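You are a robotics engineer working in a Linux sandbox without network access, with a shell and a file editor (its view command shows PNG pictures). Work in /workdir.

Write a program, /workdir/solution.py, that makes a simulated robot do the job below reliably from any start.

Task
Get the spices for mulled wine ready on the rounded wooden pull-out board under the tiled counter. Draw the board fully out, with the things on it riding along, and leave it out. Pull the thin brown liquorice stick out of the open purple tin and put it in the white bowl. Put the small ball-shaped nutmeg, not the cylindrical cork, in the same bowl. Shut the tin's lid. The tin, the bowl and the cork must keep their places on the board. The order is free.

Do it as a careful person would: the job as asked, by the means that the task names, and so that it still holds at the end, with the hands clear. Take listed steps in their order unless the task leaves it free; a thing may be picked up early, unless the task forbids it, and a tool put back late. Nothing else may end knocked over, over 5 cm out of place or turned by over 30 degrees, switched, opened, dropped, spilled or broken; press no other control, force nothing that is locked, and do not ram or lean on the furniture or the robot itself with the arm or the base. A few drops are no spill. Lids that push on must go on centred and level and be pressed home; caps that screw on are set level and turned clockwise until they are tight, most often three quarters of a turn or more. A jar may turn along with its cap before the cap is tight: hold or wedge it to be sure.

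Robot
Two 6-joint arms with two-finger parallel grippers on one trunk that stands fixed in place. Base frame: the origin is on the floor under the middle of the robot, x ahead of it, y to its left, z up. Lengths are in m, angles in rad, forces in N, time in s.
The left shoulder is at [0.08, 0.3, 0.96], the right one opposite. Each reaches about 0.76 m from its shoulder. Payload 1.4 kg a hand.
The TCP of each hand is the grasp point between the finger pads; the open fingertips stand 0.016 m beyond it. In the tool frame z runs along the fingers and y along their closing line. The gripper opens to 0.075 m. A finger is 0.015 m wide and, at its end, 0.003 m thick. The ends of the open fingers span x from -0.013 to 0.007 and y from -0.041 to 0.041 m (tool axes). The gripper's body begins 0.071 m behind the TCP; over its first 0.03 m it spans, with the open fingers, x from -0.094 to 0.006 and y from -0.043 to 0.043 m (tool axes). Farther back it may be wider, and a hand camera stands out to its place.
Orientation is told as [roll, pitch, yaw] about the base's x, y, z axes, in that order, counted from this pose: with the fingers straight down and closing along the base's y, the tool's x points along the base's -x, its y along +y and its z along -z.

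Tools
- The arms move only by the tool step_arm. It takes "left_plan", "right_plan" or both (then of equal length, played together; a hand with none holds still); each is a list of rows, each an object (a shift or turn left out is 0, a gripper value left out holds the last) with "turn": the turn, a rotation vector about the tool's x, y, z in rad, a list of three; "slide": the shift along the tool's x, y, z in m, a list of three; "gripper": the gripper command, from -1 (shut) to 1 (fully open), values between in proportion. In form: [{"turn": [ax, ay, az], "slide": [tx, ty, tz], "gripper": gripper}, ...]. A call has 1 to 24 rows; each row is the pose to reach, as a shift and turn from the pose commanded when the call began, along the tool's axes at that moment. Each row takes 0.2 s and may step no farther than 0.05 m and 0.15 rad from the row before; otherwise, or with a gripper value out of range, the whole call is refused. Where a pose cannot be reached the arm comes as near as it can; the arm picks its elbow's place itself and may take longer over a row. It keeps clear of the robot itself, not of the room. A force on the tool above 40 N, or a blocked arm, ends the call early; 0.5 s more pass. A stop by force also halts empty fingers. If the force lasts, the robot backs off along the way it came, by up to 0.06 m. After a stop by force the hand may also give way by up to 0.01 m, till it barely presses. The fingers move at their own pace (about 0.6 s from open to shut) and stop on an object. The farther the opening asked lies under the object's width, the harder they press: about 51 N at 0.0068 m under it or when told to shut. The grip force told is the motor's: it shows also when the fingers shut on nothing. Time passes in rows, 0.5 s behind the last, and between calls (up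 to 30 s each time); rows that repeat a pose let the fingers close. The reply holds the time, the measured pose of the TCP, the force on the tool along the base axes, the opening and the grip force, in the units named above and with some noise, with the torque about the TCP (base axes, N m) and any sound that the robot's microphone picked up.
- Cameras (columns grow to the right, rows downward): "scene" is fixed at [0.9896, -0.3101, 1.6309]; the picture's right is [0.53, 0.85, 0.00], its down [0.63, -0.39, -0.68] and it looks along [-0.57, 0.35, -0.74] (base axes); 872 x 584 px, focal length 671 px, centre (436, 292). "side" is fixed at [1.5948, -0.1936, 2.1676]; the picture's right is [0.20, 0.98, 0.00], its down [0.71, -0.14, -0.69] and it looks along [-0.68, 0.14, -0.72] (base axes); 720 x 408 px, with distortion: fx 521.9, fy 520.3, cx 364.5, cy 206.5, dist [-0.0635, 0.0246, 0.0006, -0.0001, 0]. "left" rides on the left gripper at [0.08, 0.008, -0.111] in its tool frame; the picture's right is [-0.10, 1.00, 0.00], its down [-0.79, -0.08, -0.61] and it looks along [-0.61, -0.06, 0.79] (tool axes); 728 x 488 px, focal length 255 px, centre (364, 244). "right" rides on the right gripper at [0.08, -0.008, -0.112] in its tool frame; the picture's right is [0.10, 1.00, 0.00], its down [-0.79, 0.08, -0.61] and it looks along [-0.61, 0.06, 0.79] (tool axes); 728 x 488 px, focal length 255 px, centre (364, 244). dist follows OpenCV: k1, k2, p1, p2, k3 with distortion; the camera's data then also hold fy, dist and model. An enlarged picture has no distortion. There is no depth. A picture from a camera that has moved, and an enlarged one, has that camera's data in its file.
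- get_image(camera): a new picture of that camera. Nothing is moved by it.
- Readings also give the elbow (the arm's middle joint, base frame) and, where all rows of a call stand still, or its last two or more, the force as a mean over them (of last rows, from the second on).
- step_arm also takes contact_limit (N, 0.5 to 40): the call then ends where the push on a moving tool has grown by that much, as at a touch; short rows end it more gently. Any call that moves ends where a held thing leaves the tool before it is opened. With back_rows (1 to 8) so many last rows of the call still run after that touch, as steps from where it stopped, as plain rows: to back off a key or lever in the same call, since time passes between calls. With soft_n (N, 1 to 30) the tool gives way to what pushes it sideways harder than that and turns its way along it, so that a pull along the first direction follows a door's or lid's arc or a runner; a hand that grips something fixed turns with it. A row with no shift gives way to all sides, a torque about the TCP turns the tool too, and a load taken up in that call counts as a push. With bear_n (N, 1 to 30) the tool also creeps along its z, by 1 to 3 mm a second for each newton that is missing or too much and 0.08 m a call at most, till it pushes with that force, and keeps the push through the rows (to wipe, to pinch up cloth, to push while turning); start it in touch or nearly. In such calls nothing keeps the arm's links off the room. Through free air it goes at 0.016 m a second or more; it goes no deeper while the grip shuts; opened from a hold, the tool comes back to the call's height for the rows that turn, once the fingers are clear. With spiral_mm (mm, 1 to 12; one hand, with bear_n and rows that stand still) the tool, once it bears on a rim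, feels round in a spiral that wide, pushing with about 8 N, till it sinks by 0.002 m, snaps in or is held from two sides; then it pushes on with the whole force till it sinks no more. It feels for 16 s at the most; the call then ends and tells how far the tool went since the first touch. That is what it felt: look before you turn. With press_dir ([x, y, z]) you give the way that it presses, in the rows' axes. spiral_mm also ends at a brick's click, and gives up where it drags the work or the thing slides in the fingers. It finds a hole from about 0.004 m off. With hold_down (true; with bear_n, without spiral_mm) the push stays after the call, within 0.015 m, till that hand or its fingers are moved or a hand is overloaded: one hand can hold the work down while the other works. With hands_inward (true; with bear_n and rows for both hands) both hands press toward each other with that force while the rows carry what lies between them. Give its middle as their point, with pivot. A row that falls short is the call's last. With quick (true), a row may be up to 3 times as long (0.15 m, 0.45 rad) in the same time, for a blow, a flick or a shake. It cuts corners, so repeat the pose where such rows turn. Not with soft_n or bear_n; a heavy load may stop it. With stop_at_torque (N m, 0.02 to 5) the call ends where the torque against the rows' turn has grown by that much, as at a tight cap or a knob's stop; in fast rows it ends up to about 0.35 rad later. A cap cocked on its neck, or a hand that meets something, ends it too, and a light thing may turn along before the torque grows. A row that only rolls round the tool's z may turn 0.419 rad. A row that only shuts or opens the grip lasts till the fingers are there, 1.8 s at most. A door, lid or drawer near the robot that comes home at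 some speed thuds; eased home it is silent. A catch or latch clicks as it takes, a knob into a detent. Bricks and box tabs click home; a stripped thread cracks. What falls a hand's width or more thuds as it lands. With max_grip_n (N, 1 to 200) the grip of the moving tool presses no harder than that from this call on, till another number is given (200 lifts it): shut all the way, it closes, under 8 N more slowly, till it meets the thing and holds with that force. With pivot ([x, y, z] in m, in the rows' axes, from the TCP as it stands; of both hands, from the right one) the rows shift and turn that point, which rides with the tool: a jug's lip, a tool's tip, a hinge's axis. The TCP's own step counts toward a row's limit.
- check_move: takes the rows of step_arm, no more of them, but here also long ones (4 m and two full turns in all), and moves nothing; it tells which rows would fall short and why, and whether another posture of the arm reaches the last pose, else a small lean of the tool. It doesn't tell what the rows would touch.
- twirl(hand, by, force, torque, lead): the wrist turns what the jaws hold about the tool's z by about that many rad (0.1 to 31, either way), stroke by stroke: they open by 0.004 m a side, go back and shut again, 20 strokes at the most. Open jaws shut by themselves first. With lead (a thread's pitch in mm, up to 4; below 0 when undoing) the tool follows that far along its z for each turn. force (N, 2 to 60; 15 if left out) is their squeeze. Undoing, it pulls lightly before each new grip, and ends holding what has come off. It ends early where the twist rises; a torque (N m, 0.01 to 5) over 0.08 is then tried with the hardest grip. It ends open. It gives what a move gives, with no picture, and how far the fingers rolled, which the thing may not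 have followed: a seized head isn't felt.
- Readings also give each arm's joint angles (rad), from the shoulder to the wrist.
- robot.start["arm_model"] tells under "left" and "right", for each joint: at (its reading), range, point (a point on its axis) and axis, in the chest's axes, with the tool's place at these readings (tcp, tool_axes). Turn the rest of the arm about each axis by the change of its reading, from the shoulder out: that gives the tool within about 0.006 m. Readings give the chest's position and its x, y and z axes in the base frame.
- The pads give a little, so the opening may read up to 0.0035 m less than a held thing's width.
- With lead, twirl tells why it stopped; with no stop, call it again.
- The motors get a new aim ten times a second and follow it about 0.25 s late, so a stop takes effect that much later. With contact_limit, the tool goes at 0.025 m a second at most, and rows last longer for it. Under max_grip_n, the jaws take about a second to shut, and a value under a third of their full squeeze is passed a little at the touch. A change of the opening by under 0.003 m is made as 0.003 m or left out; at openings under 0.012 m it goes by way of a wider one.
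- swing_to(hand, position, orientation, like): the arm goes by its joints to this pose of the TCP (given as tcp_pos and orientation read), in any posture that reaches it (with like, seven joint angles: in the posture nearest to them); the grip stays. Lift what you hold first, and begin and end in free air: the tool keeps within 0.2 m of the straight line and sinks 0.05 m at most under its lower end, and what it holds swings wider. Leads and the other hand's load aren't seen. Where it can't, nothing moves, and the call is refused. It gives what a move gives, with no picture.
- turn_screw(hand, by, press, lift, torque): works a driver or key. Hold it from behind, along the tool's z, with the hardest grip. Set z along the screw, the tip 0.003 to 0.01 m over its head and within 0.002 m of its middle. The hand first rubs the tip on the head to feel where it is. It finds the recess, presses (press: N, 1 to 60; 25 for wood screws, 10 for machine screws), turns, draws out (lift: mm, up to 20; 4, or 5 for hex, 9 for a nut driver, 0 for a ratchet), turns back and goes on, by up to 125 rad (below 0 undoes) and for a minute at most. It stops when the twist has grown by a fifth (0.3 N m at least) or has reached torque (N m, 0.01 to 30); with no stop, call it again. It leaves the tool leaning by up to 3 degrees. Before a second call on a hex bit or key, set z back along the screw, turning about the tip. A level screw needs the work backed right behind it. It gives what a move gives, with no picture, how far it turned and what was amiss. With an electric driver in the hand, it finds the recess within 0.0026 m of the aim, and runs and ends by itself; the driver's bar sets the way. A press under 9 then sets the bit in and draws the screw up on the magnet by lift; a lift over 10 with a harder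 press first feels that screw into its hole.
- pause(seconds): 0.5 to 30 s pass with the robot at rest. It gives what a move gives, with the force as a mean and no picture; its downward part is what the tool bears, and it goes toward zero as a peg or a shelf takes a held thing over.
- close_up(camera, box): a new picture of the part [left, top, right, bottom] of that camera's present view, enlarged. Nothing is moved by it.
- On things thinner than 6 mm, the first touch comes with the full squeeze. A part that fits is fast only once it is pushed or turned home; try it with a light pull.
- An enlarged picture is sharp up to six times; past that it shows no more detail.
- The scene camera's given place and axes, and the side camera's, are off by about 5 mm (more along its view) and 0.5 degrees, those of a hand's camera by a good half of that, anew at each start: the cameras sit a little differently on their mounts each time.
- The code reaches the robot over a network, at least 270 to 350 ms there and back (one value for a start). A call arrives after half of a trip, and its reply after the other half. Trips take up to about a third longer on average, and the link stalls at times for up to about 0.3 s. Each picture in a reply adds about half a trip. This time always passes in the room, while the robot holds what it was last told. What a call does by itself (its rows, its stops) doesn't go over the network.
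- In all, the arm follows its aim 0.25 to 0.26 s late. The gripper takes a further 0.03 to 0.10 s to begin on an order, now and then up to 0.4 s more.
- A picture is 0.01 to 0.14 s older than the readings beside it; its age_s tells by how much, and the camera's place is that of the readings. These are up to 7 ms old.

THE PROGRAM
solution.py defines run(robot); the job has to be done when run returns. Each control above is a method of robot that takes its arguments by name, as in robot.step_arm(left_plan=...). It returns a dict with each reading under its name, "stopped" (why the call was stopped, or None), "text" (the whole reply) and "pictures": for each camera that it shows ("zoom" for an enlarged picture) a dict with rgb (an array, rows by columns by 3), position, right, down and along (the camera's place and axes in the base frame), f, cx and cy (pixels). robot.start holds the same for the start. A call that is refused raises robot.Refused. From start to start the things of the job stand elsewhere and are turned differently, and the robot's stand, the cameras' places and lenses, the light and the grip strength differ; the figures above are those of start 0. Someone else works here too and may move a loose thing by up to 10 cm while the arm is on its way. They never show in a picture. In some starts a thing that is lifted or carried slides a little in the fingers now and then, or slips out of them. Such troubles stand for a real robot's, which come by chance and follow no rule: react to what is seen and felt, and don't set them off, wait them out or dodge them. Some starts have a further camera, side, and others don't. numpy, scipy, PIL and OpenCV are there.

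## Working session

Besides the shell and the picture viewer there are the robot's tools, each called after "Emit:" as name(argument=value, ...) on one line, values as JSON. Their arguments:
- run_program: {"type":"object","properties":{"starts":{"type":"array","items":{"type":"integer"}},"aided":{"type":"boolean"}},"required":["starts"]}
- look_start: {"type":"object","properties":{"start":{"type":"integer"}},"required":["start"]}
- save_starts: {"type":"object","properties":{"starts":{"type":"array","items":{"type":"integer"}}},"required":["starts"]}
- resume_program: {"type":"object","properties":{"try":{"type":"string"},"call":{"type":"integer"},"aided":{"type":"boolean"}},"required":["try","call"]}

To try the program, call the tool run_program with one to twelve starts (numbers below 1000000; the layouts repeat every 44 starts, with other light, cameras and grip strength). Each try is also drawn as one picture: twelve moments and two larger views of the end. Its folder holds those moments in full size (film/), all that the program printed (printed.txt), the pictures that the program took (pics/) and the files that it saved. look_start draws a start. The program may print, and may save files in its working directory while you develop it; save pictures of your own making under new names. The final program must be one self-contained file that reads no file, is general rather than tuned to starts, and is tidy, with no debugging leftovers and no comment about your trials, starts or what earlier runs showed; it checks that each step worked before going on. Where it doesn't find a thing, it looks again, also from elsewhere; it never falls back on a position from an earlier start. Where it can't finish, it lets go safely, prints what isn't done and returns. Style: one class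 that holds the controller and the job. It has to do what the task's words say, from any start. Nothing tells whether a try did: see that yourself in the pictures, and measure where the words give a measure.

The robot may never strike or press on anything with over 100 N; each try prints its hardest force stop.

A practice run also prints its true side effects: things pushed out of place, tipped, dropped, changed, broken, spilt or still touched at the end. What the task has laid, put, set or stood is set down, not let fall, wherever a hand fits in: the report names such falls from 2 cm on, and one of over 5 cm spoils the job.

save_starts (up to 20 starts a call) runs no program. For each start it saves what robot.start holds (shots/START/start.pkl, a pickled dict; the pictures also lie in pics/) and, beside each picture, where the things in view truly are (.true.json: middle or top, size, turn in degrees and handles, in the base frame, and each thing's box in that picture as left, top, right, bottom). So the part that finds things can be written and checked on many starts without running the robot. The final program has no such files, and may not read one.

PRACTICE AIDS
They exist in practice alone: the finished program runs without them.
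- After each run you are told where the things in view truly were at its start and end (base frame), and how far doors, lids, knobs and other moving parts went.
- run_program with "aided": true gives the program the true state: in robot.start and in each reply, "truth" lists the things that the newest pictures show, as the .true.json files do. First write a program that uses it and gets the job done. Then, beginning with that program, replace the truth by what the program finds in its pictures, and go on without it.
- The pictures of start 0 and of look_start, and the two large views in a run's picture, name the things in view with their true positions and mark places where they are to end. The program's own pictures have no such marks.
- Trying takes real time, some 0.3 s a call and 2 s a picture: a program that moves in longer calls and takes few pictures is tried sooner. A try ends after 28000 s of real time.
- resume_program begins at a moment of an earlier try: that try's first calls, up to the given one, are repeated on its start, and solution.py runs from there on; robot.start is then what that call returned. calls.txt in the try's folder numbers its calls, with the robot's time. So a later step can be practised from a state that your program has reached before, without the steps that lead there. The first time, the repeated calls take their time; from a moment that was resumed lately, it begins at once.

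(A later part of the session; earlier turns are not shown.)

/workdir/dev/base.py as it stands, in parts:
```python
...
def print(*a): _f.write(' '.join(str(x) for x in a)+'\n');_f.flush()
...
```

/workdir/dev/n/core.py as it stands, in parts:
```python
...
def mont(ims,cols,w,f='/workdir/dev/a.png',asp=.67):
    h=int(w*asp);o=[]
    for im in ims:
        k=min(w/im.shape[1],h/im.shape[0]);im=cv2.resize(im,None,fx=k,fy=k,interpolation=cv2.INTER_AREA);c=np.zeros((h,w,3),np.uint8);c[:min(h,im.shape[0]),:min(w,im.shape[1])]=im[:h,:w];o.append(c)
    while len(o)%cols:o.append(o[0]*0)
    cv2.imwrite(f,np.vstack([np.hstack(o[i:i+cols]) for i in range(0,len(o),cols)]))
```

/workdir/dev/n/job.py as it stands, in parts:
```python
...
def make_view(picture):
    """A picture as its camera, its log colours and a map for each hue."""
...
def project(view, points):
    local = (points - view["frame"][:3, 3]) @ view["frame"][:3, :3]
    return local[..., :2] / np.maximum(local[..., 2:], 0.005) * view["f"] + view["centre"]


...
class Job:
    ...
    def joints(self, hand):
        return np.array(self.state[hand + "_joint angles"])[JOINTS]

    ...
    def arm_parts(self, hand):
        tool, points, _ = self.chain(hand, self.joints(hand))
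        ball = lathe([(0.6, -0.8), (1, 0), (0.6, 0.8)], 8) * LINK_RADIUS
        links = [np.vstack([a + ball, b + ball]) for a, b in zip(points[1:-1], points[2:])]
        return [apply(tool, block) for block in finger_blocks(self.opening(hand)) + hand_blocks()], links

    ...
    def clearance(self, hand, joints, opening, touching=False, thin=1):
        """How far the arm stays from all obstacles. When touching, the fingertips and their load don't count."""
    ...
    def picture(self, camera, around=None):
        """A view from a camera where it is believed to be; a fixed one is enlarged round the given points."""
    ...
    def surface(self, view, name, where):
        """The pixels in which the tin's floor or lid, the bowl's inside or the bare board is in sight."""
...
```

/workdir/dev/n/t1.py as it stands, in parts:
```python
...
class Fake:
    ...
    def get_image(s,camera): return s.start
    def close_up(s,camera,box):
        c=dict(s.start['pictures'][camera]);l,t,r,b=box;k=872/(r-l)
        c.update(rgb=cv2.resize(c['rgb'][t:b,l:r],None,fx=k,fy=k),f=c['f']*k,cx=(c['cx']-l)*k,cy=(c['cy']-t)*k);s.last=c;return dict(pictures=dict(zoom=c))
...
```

View /workdir/runs/008_start1/film.png

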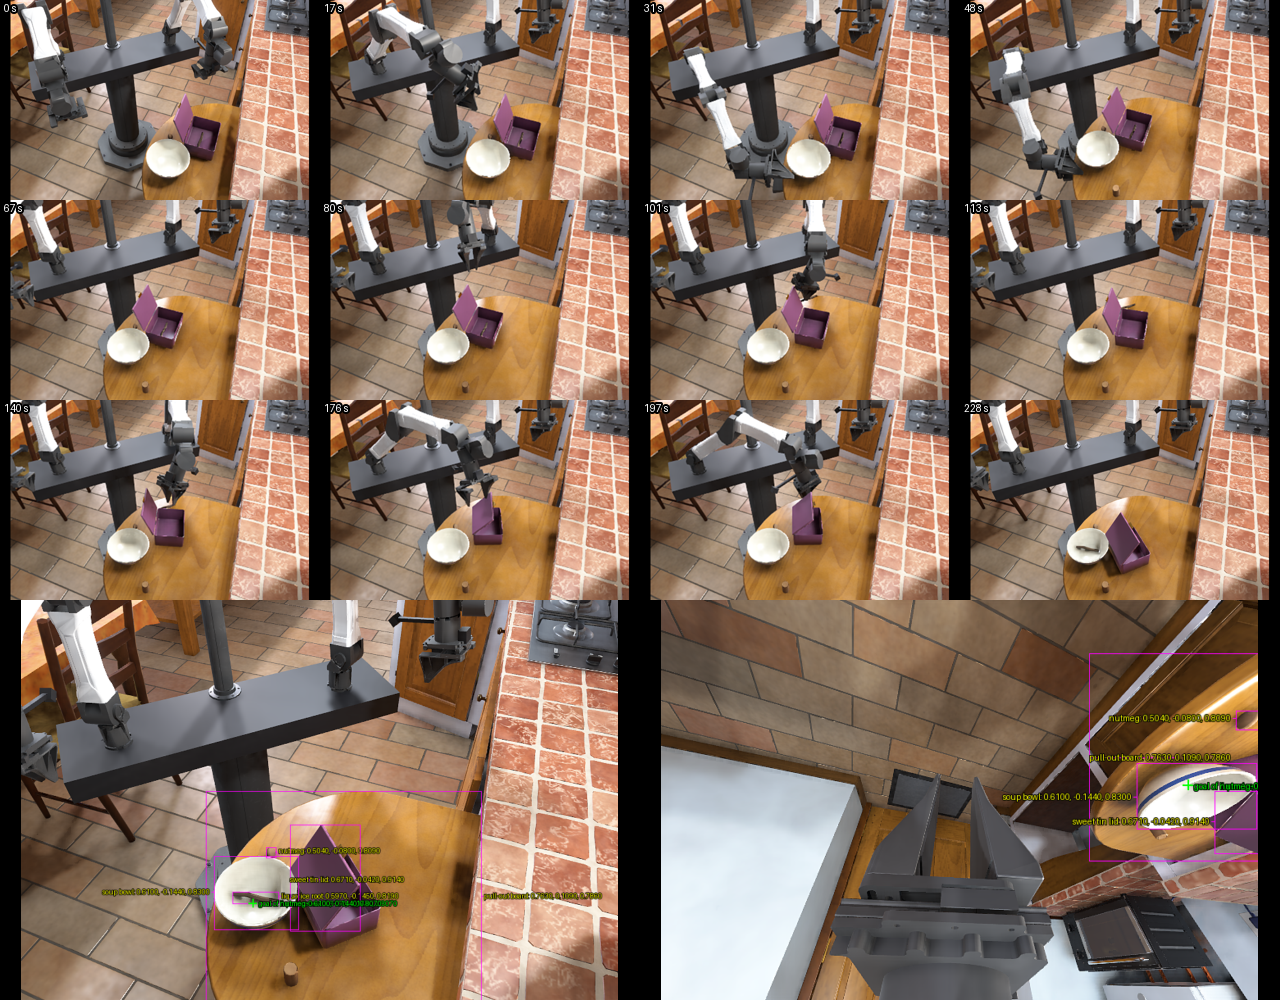

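```bash
cd /workdir; ls runs/008_start1/film runs/008_start1/pics | head -60; sed -n 55,70p runs/008_start1/calls.txt; cut -c1-190 runs/008_start0/log.txt | grep -v "search cork" | head -110
```

```text
runs/008_start1/film:
00_0s.png
01_17s.png
02_31s.png
03_48s.png
04_67s.png
05_80s.png
06_101s.png
07_113s.png
08_140s.png
09_176s.png
10_197s.png
11_228s.png

runs/008_start1/pics:
000_left.json
000_left.png
000_right.json
000_right.png
000_scene.json
000_scene.png
000_side.json
000_side.png
003_zoom.json
003_zoom.png
004_zoom.json
004_zoom.png
006_zoom.json
006_zoom.png
010_right.json
010_right.png
013_right.json
013_right.png
051_zoom.json
051_zoom.png
052_right.json
052_right.png
056_zoom.json
056_zoom.png
060_left.json
060_left.png
062_left.json
062_left.png
066_left.json
066_left.png
083_left.json
083_left.png
086_zoom.json
086_zoom.png
087_zoom.json
087_zoom.png
088_zoom.json
088_zoom.png
089_zoom.json
089_zoom.png
090_zoom.json
090_zoom.png
091_zoom.json
091_zoom.png
092_zoom.json
55 85.7 s step_arm
56 86.8 s step_arm
57 87.8 s step_arm
58 89.5 s step_arm
59 91.5 s step_arm
60 93.8 s step_arm
61 100.7 s step_arm
62 102.4 s step_arm
63 104.4 s step_arm
64 106.1 s step_arm
65 108.0 s step_arm
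66 108.3 s get_image
67 113.4 s step_arm
68 113.8 s close_up
69 114.4 s close_up
70 115.3 s close_up
  2   4.1  > survey
  4   4.1   look#2 scene 77/86 True dtin [-0.4 -0.1] off [-5.5  7.9]
  4   4.1  > draw_board
  5   4.1   look#3 scene 76/90 True dtin [ 0.5 -0. ] off [-5.   7.9]
  5   4.1     search nutmeg board 0.10 err [129.4  50.7   1.5]
  5   4.1     search nutmeg tin 0.26 err [ 56.5 157.6   5.5]
  5   4.1   > calibrate right
  9  13.7    look#4 right 141/156 OK d [-10.4  15.6   8. ] [ 1.4 -0.9  0.4] err [ 1.1 -0.4 -0.3 -0.9  0.2  0.8] [-5.   5.4  0.2]
 13  18.2    look#5 right 118/149 OK d [ 2.1 -2.2 -0.2] [-0.3 -0.6 -0.4] err [ 0.9 -0.2 -0.4 -1.3  0.7  0.6] [-6.8  5.   0.7]
 14  19.9   grip right 0.075 -> 0.0750 F [-1.4 -0.6 -1.3]
 19  31.6   grip right 0.000 -> 0.0280 F [-9.7 -0.6  7.6]
 38  55.0   pull (np.float64(0.15719410416438317), True) room 0.132 F [21.7 10.8 -1.6]
 40  57.9   grip right 0.075 -> 0.0748 F [ 0.5  1.  -1. ]
 42  60.0   ride#6 [-110.5 -106.     0. ] [-109.  -113.3    0. ] 0.2
 42  60.0  > locate stick
 43  60.0   look#7 right 5/60 NOMATCH d [0. 0. 0.] [ 0. -0. -0.] err [ 0.9 -0.2 -0.4 -1.3  0.7  0.6] [-6.8  5.   0.7]
 43  60.0     search stick tin 0.00 err [-4.1 86.5  0. ] dyaw 44
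 43  60.0     search stick bowl 0.02 err [ 145.5 -223.9   52. ] dyaw 44
 43  60.0     search stick board 0.23 err [ 287.8 -177.5   -4. ] dyaw -55
 46  68.3   look#8 scene 42/60 True dtin [-0.1 -0. ] off [-9.6  7.8]
 46  68.3     search stick tin 0.51 err [-3.3  2.9  0. ] dyaw -2
 46  68.3  > pick stick
 46  68.3   plan right stick tin -12 tilt 11
 46  68.3   bowlplan right 15
 46  68.3   plan left stick tin 10 tilt 21
 46  68.3   bowlplan left -inf
 46  68.3   > calibrate left
 49  76.0    look#9 left 135/136 OK d [-10.5   4.5   6.5] [-1.5 -1.1 -1. ] err [ 0.1 -1.4  0.2 -0.4 -1.1 -0.5] [-7.9  6.8 -1.1]
 52  79.8    look#10 left 149/169 OK d [-0.8 -1.3 -0.7] [-0.3  0.2  0.3] err [-0.  -1.1  0.  -0.5 -1.4 -0.1] [-9.7  6.7 -0.6]
 53  81.8   grip left 0.026 -> 0.0260 F [ 1.7 -1.   0.5]
 55  84.3   look#11 left 134/227 OK d [-4.9  0.3 -2.2] [ 0.1  0.5 -0.3] err [ 0.6 -0.9  0.7 -0.9 -1.4  0.3] [-10.3  10.1   1.7]
 55  84.3     search stick tin 0.55 err [ 1.9 -4.8  0. ] dyaw 1
 63  95.8   grip left 0.000 -> 0.0090 F [-4.9  2.5  1.7]
 64  98.1  > put_down left
 64  98.1   bowlplan left -inf
 64  98.1   relay 8
 71 119.8   grip left 0.023 -> 0.0228 F [-3.3  2.1  0.5]
 72 121.8  > locate stick
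 73 121.8   look#12 left 743/1088 OK d [ 2.2  1.5 -8.3] [ 0.3 -1.4 -0.3] err [ 0.4  0.9 -0.2 -2.7 -0.7 -0.6] [-17.3  12.9   3.6]
 73 121.8     search stick board 0.30 err [ 132.8 -142.2    0. ] dyaw -2
 73 121.8  > shut_lid
 75 128.4   lid#13 110 110.0
 75 128.4   > calibrate right
 77 133.8    look#14 right 184/246 OK d [-5.6 -1.2 -2.4] [ 0.6  0.8 -0.5] err [ 0.7  0.5 -0.7 -1.5 -0.1  1.2] [-13.6   2.1   2.2]
 78 135.8   grip right 0.000 -> 0.0000 F [-4.8 -2.9 -1.5]
 81 148.4   !! right None ['heard: thud'] F [-1.5 -1.2  4. ]
 82 150.4  > shut_lid
 84 154.8   lid#15 0 -0.0
 84 154.8  > locate nutmeg
 85 154.8   look#16 scene 0/60 True dtin [1.6 0.8] off [-8.   8.6]
 85 154.8     search nutmeg tin -0.06 err [ 56.2 167.3  73.5]
 85 154.8     search nutmeg bowl 0.00 err [ 123.  -128.8   21.9]
 85 154.8     search nutmeg board 0.21 err [150.7  25.5   1.5]
 86 154.8   look#17 side 140/196 True dtin [0. 0.] off [-8.   8.6]
 86 154.8     search nutmeg tin -0.10 err [  6.8 110.3  73.5]
 86 154.8     search nutmeg bowl 0.00 err [ 199.6 -148.8   18.6]
 86 154.8     search nutmeg board 0.27 err [153.7  27.6   1.5]
 86 154.8  > pick nutmeg
 86 154.8   plan right nutmeg board 1 tilt 44
 86 154.8   bowlplan right 14
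 86 154.8   plan left nutmeg board -21 tilt 22
 86 154.8   bowlplan left -inf
 86 154.8   > calibrate right
 89 163.7    look#18 right 140/163 OK d [0.3 0.3 0.2] [ 0.1 -0.1  0.1] err [ 0.7  0.4 -0.7 -1.7 -0.2  1.1] [-13.5   2.    2.2]
 90 165.7   grip right 0.046 -> 0.0456 F [0.6 2.6 1.8]
 93 170.5   look#19 right 192/229 OK d [ 2.  -2.1 -1.7] [ 0.1 -0.4 -0.1] err [ 0.2  1.1 -1.2 -2.  -0.3  0.7] [-16.1   2.5   3.1]
 93 170.5     search nutmeg board 0.14 err [149.3   5.3   1.5]
 93 170.5   plan right nutmeg board 12 tilt 34
 97 174.9   look#20 right 219/246 OK d [ 0.3 -2.1 -1.6] [-0.2  0.2 -0.2] err [ 0.   1.3 -1.3 -1.9 -0.2  0.7] [-16.4   2.5   3.3]
 97 174.9     search nutmeg board 0.35 err [292.1 -55.1   1.5]
 97 174.9   plan right nutmeg board 4 tilt 44
100 179.7   look#21 right 146/164 OK d [-1.1 -1.2  0.1] [-0.3 -0.   0.4] err [-0.3  1.2 -1.3 -1.5 -0.5 -0. ] [-17.9   4.5   3. ]
100 179.7     search nutmeg board 0.30 err [290.8 -48.1   1.5]
101 186.5   !! right stopped in row 24 (right hand): the arm was blocked (hand on something outside); the commanded pose is now the measured one [] F [-1.1 -1.3  1.4]
101 186.5  PRINT the right arm was stopped: stopped in row 24 (right hand): the arm was blocked (hand on something outside); the commanded pose is now the measured one
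101 186.5  > back_off
102 187.7   grip right 0.065 -> 0.0656 F [-5.8 -2.8  1.8]
103 189.6  > locate nutmeg
104 189.6   look#22 right 51/164 NOMATCH d [0. 0. 0.] [-0.  0.  0.] err [-0.3  1.2 -1.3 -1.5 -0.5 -0. ] [-17.9   4.5   3. ]
104 189.6     search nutmeg board 0.25 err [209.6 152.7   1.5]
104 189.6  > pick nutmeg
104 189.6   plan right nutmeg board -inf 
104 189.6   plan left nutmeg board 14 tilt 28
104 189.6   bowlplan left 3
104 189.6   > calibrate left
108 201.1    look#23 left 128/155 OK d [-1.   0.5  0. ] [0.1 0.2 0.1] err [ 0.4  0.9 -0.2 -2.5 -0.7 -0.6] [-17.6  12.6   3.8]
109 203.8   grip left 0.046 -> 0.0458 F [-0.6 -0.2 -0.3]
112 206.8   look#24 left 118/163 OK d [1.8 0.6 2.7] [-0.4 -0.4 -0. ] err [ 0.2  0.7 -0.2 -2.7 -1.  -0.6] [-17.1  12.8   3.6]
112 206.8     search nutmeg board 0.36 err [242.2 -60.8   1.5]
112 206.8   plan left nutmeg board -inf 
112 206.8  PRINT the nutmeg has been moved
112 206.8  > back_off
113 208.8   grip left 0.066 -> 0.0660 F [-0.5 -0.9  1.4]
114 210.7  > locate nutmeg
115 210.7   look#25 left 131/173 OK d [-0.3  0.2  0.4] [ 0.2 -0.  -0.3] err [ 0.3  0.6 -0.2 -2.5 -1.  -1. ] [-17.   12.9   3.6]
115 210.7     search nutmeg board 0.32 err [177.5 -10.2   1.5]
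115 210.7  > pick nutmeg
115 210.7   plan right nutmeg board 12 tilt 29
115 210.7   bowlplan right 14
115 210.7   plan left nutmeg board 3 tilt 39
115 210.7   bowlplan left 3
115 210.7   > calibrate right
119 221.3    look#26 right 123/168 OK d [-0.8  2.  -0. ] [0.4 0.2 0. ] err [-0.3  1.3 -1.4 -1.7 -0.8  0.1] [-18.8   5.4   3. ]
120 223.1   grip right 0.046 -> 0.0456 F [-4.1 -5.  -3.3]
123 227.2   look#27 right 99/225 NOMATCH d [0. 0. 0.] [-0.  0.  0.] err [-0.3  1.3 -1.4 -1.7 -0.8  0.1] [-18.8   5.4   3. ]
123 227.2     search nutmeg board 0.35 err [278.4 -54.1   1.5]
123 227.2   plan right nutmeg board 4 tilt 44
125 230.3   look#28 right 38/188 NOMATCH d [0. 0. 0.] [-0. -0. -0.] err [-0.3  1.3 -1.4 -1.7 -0.8  0.1] [-18.8   5.4   3. ]
125 230.3     search nutmeg board 0.25 err [ 377.3 -217.7    1.5]
125 230.3   plan right nutmeg board -inf 
```

View /workdir/runs/008_start0/film.png

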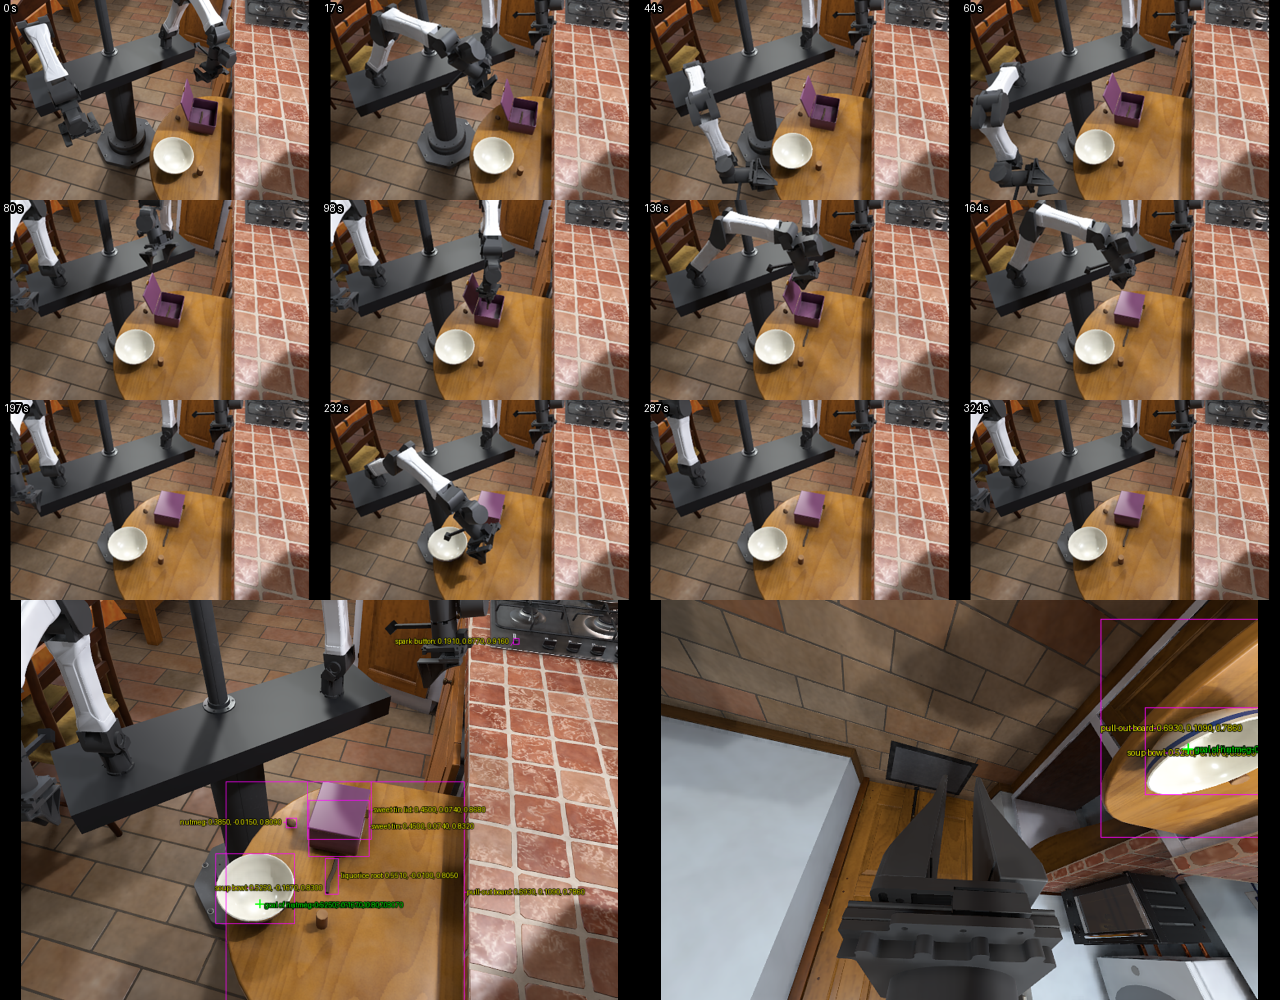

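```bash
cd /workdir; cat > solution.py <<'E'
import pickle
def run(robot):
    o={k:v for k,v in robot.start.items() if k!='pictures'}
    P={}
    for c,b in (('scene',[400,150,700,450]),('side',[280,60,480,260])):
        P[c]=robot.get_image(camera=c)['pictures'][c]
        r=robot.close_up(camera=c,box=b);P[c+'z']=r['pictures']['zoom']
    P['left']=robot.get_image(camera='left')['pictures']['left']
    pickle.dump((o,P,r.get('truth')),open('snap.pkl','wb'))
E
```

```text
(no output)
```

Emit:
resume_program(try="008_start1", call=61, aided=true)

```text
start 1: the program ran to its end; ended at 103 s after 5 calls; force stops 0; side effects: liquorice is still touched; picture: runs/009_start1/film.png
truly, at the start (base frame, m): pull-out board middle [0.869, 0.215, 0.786], slid to 0.05 (shut 0.0, open 0.2); liquorice root middle [0.677, 0.122, 0.809], turned -45.0 degrees; soup bowl middle [0.716, -0.037, 0.83], turned -45.0 degrees; nutmeg middle [0.61, 0.026, 0.809], turned -13.0 degrees; sweet tin lid middle [0.626, 0.07, 0.918], turned to 110.0 degrees (shut 0.0, open 110.0); sweet tin middle [0.681, 0.125, 0.832], turned 135.0 degrees
truly, at the end (base frame, m): pull-out board middle [0.763, 0.109, 0.786], slid to 0.2 (shut 0.0, open 0.2); liquorice root middle [0.455, 0.092, 0.854], turned -91.0 degrees; soup bowl middle [0.61, -0.144, 0.83], turned -45.0 degrees; nutmeg middle [0.504, -0.08, 0.809], turned -13.0 degrees; sweet tin lid middle [0.539, -0.014, 0.918], turned to 110.0 degrees (shut 0.0, open 110.0); sweet tin middle [0.59, 0.045, 0.832], turned 139.0 degrees; cork middle [0.766, -0.144, 0.821], turned -45.0 degrees
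truly, parts that move: pull-out board slides from 0 (shut) to 200 (open) mm: 50 at the start, 48.1 to 200 on the way, 200 at the end; sweet tin lid turns from 0 (shut) to 110 (open) degrees: 110 at the start, 110 to 110 on the way, 110 at the end; spark button slides from 0 (shut) to 4 (open) mm: -0 at the start, -0 to -0 on the way, -0 at the end
```

Emit:
resume_program(try="008_start1", call=63, aided=true)

```text
start 1: the program ran to its end; ended at 107 s after 5 calls; force stops 0; side effects: liquorice is still touched; picture: runs/010_start1/film.png
truly, at the start (base frame, m): pull-out board middle [0.869, 0.215, 0.786], slid to 0.05 (shut 0.0, open 0.2); liquorice root middle [0.677, 0.122, 0.809], turned -45.0 degrees; soup bowl middle [0.716, -0.037, 0.83], turned -45.0 degrees; nutmeg middle [0.61, 0.026, 0.809], turned -13.0 degrees; sweet tin lid middle [0.626, 0.07, 0.918], turned to 110.0 degrees (shut 0.0, open 110.0); sweet tin middle [0.681, 0.125, 0.832], turned 135.0 degrees
truly, at the end (base frame, m): pull-out board middle [0.763, 0.109, 0.786], slid to 0.2 (shut 0.0, open 0.2); liquorice root middle [0.456, 0.084, 0.807], turned -91.0 degrees; soup bowl middle [0.61, -0.144, 0.83], turned -45.0 degrees; nutmeg middle [0.503, -0.08, 0.809], turned -13.0 degrees; sweet tin lid middle [0.541, -0.019, 0.918], turned to 110.0 degrees (shut 0.0, open 110.0); sweet tin middle [0.589, 0.042, 0.832], turned 143.0 degrees; cork middle [0.766, -0.144, 0.821], turned -45.0 degrees
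truly, parts that move: pull-out board slides from 0 (shut) to 200 (open) mm: 50 at the start, 50 to 200 on the way, 200 at the end; sweet tin lid turns from 0 (shut) to 110 (open) degrees: 110 at the start, 110 to 110 on the way, 110 at the end
```

```bash
cd /workdir/dev/n; cat > rep.py <<'E'
# replay helpers
from job import *
import job,pickle,sys,glob,copy
from core import mont
np.set_printoptions(precision=1,suppress=True,linewidth=220)
class Rob:
    Refused=KeyError
    def __init__(s,d):
        s.start=copy.deepcopy(d['start'])
        for c,p in s.start['pictures'].items(): p['rgb']=np.zeros(p['rgb'],np.uint8)
        s.pic=dict(d['pic'],rgb=cv2.imdecode(d['pic']['rgb'],1))
    def get_image(s,camera):return dict(pictures={camera:s.pic})
    def close_up(s,camera,box):return dict(pictures=dict(zoom=s.pic))
def load(f,cls=Job):
    d=pickle.load(open(f,'rb'));j=cls(Rob(d));j.state=d['state']
    for k,v in d['job'].items():setattr(j,k,v)
    return j,d
def wire(im,v,parts,c=(0,255,0)):
    for p in parts:
        p=p[(p-v['frame'][:3,3])@v['frame'][:3,2]>.005]
        if len(p)>2:cv2.polylines(im,[cv2.convexHull(np.round(project(v,p)).astype(np.int32))],True,c,1)
    return im
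def bgr(p):return np.ascontiguousarray(p['rgb'][...,::-1]).copy()
E
cat > t6.py <<'E'
from rep import *
j,d=load('/workdir/runs/008_start1/v012.pkl');ims=[]
for r in('009','010'):
    o,P,T=pickle.load(open(f'/workdir/runs/{r}_start1/snap.pkl','rb'));j.state=o
    for c in('scenez','sidez'):
        v=make_view(P[c]);b,l=j.arm_parts('left');ims.append(wire(wire(bgr(P[c]),v,b),v,l,(255,200,0)))
    print(j.clearance('left',j.joints('left'),.009))
mont(ims,2,872)
E
python3 t6.py
```

```text
0.03964778061324007
0.0016696355541719948
```

View /workdir/dev/a.png

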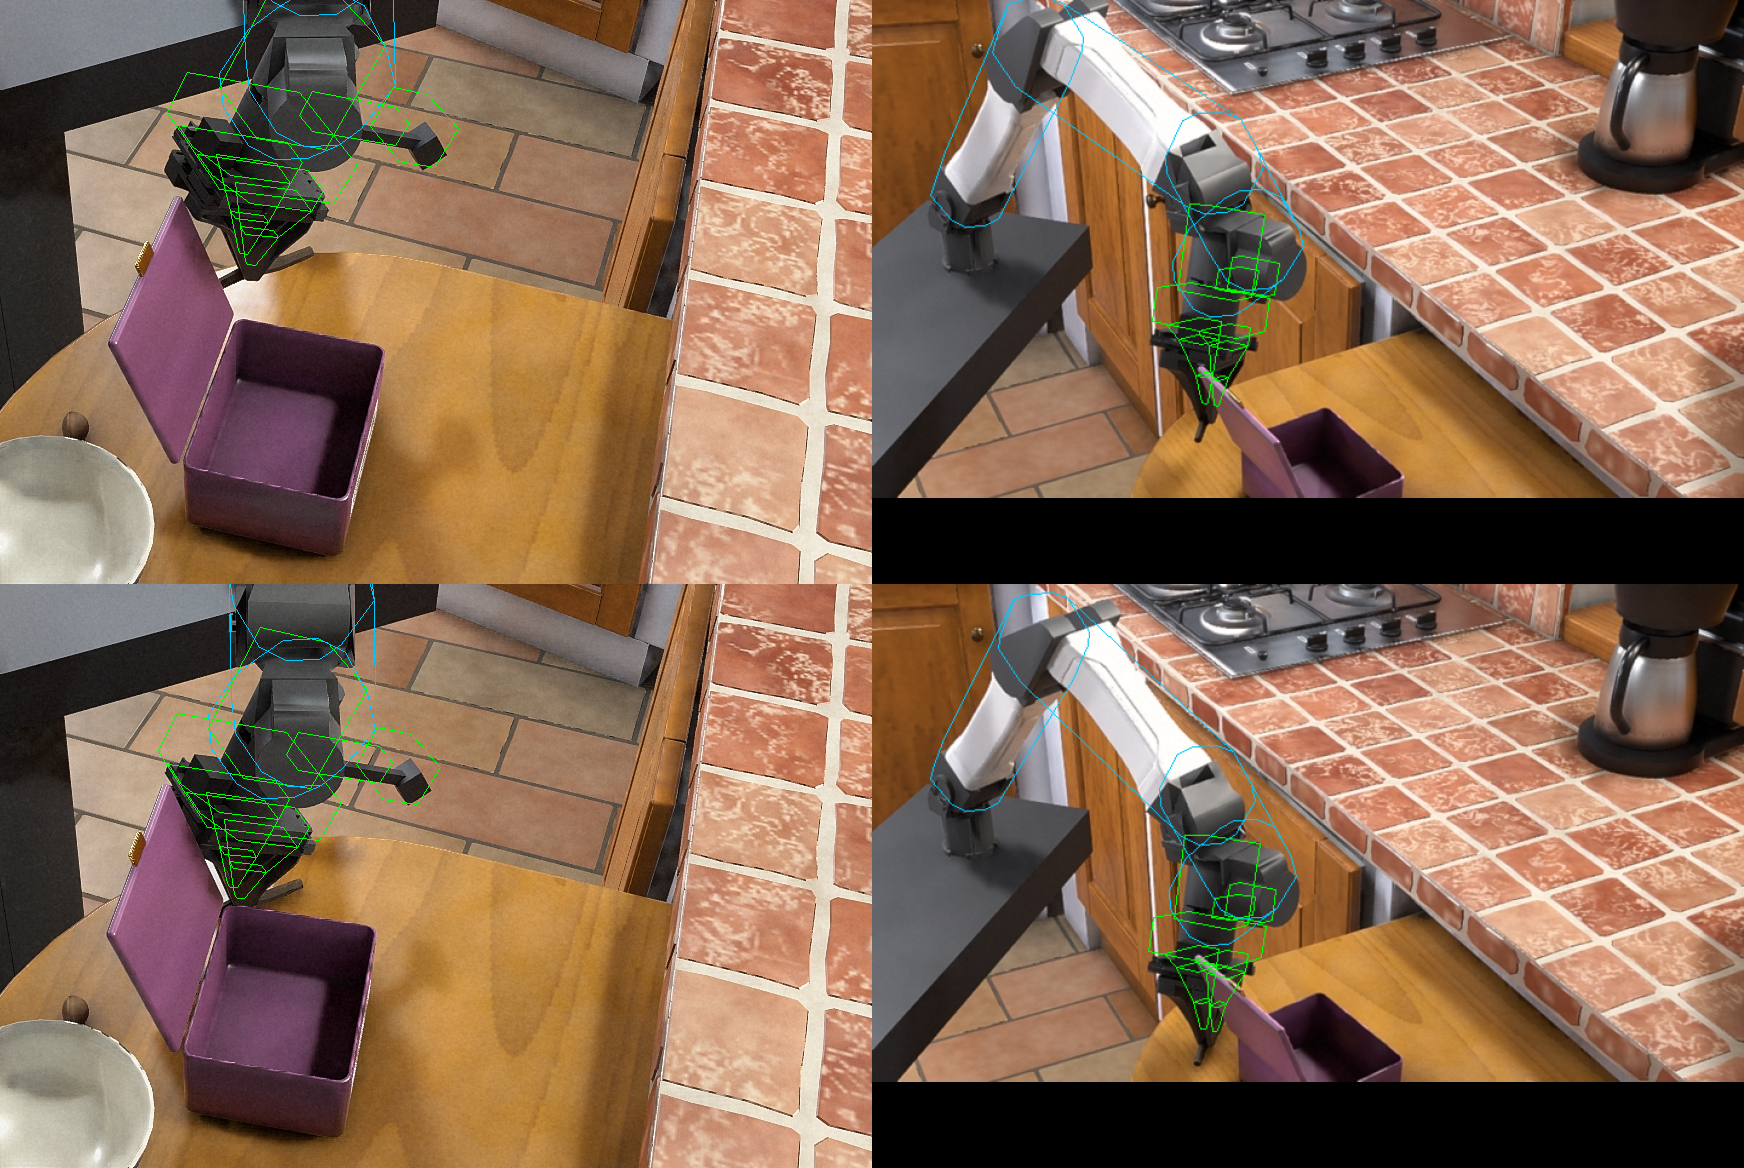

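Emit:
resume_program(try="008_start1", call=60, aided=true)

```text
start 1: the program ran to its end; ended at 96 s after 5 calls; force stops 0; side effects: liquorice is still touched; picture: runs/011_start1/film.png
truly, at the start (base frame, m): pull-out board middle [0.869, 0.215, 0.786], slid to 0.05 (shut 0.0, open 0.2); liquorice root middle [0.677, 0.122, 0.809], turned -45.0 degrees; soup bowl middle [0.716, -0.037, 0.83], turned -45.0 degrees; nutmeg middle [0.61, 0.026, 0.809], turned -13.0 degrees; sweet tin lid middle [0.626, 0.07, 0.918], turned to 110.0 degrees (shut 0.0, open 110.0); sweet tin middle [0.681, 0.125, 0.832], turned 135.0 degrees
truly, at the end (base frame, m): pull-out board middle [0.763, 0.109, 0.786], slid to 0.2 (shut 0.0, open 0.2); liquorice root middle [0.56, 0.023, 0.871], turned -46.0 degrees; soup bowl middle [0.61, -0.144, 0.83], turned -45.0 degrees; nutmeg middle [0.503, -0.08, 0.809], turned -13.0 degrees; sweet tin lid middle [0.52, -0.036, 0.918], turned to 110.0 degrees (shut 0.0, open 110.0); sweet tin middle [0.575, 0.019, 0.832], turned 135.0 degrees; cork middle [0.766, -0.144, 0.821], turned -45.0 degrees
truly, parts that move: pull-out board slides from 0 (shut) to 200 (open) mm: 50 at the start, 48.1 to 200 on the way, 200 at the end; sweet tin lid turns from 0 (shut) to 110 (open) degrees: 110 at the start, 110 to 110 on the way, 110 at the end; spark button slides from 0 (shut) to 4 (open) mm: -0 at the start, -0 to -0 on the way, -0 at the end
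```

Emit:
resume_program(try="008_start1", call=58, aided=true)

```text
start 1: the program ran to its end; ended at 92 s after 5 calls; force stops 0; side effects: sweet tin is still touched; picture: runs/012_start1/film.png
truly, at the start (base frame, m): pull-out board middle [0.869, 0.215, 0.786], slid to 0.05 (shut 0.0, open 0.2); liquorice root middle [0.677, 0.122, 0.809], turned -45.0 degrees; soup bowl middle [0.716, -0.037, 0.83], turned -45.0 degrees; nutmeg middle [0.61, 0.026, 0.809], turned -13.0 degrees; sweet tin lid middle [0.626, 0.07, 0.918], turned to 110.0 degrees (shut 0.0, open 110.0); sweet tin middle [0.681, 0.125, 0.832], turned 135.0 degrees
truly, at the end (base frame, m): pull-out board middle [0.763, 0.109, 0.786], slid to 0.2 (shut 0.0, open 0.2); liquorice root middle [0.571, 0.016, 0.809], turned -45.0 degrees; soup bowl middle [0.61, -0.144, 0.83], turned -45.0 degrees; nutmeg middle [0.503, -0.08, 0.809], turned -13.0 degrees; sweet tin lid middle [0.52, -0.036, 0.918], turned to 110.0 degrees (shut 0.0, open 110.0); sweet tin middle [0.575, 0.019, 0.832], turned 135.0 degrees; cork middle [0.766, -0.144, 0.821], turned -45.0 degrees
truly, parts that move: pull-out board slides from 0 (shut) to 200 (open) mm: 50 at the start, 48.1 to 200 on the way, 200 at the end; sweet tin lid turns from 0 (shut) to 110 (open) degrees: 110 at the start, 110 to 110 on the way, 110 at the end; spark button slides from 0 (shut) to 4 (open) mm: -0 at the start, -0 to -0 on the way, -0 at the end
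```

```bash
cd /workdir/dev/n; cat > t7.py <<'E'
from rep import *
ims=[]
for f in sys.argv[1:]:
    j,d=load('/workdir/runs/'+f+'.pkl');v=j.picture(d['camera'],d['around']);im=bgr(j.robot.pic)
    sh=v['logs']@np.float32(BACKDROPS['board']);m=np.median(sh[j.surface(v,'nutmeg','board')])
    g=np.uint8(np.clip((sh-m)*80+170,0,255));g=cv2.cvtColor(g,cv2.COLOR_GRAY2BGR);g[~j.surface(v,'nutmeg','board'),0]=0
    ims+=[im,g]
mont(ims,4,500)
E
python3 t7.py 008_start1/v003 008_start1/v014 008_start0/v016 008_start0/v017 008_start0/v018 008_start0/v020 008_start0/v012 008_start1/v005
```

```text
(no output)
```

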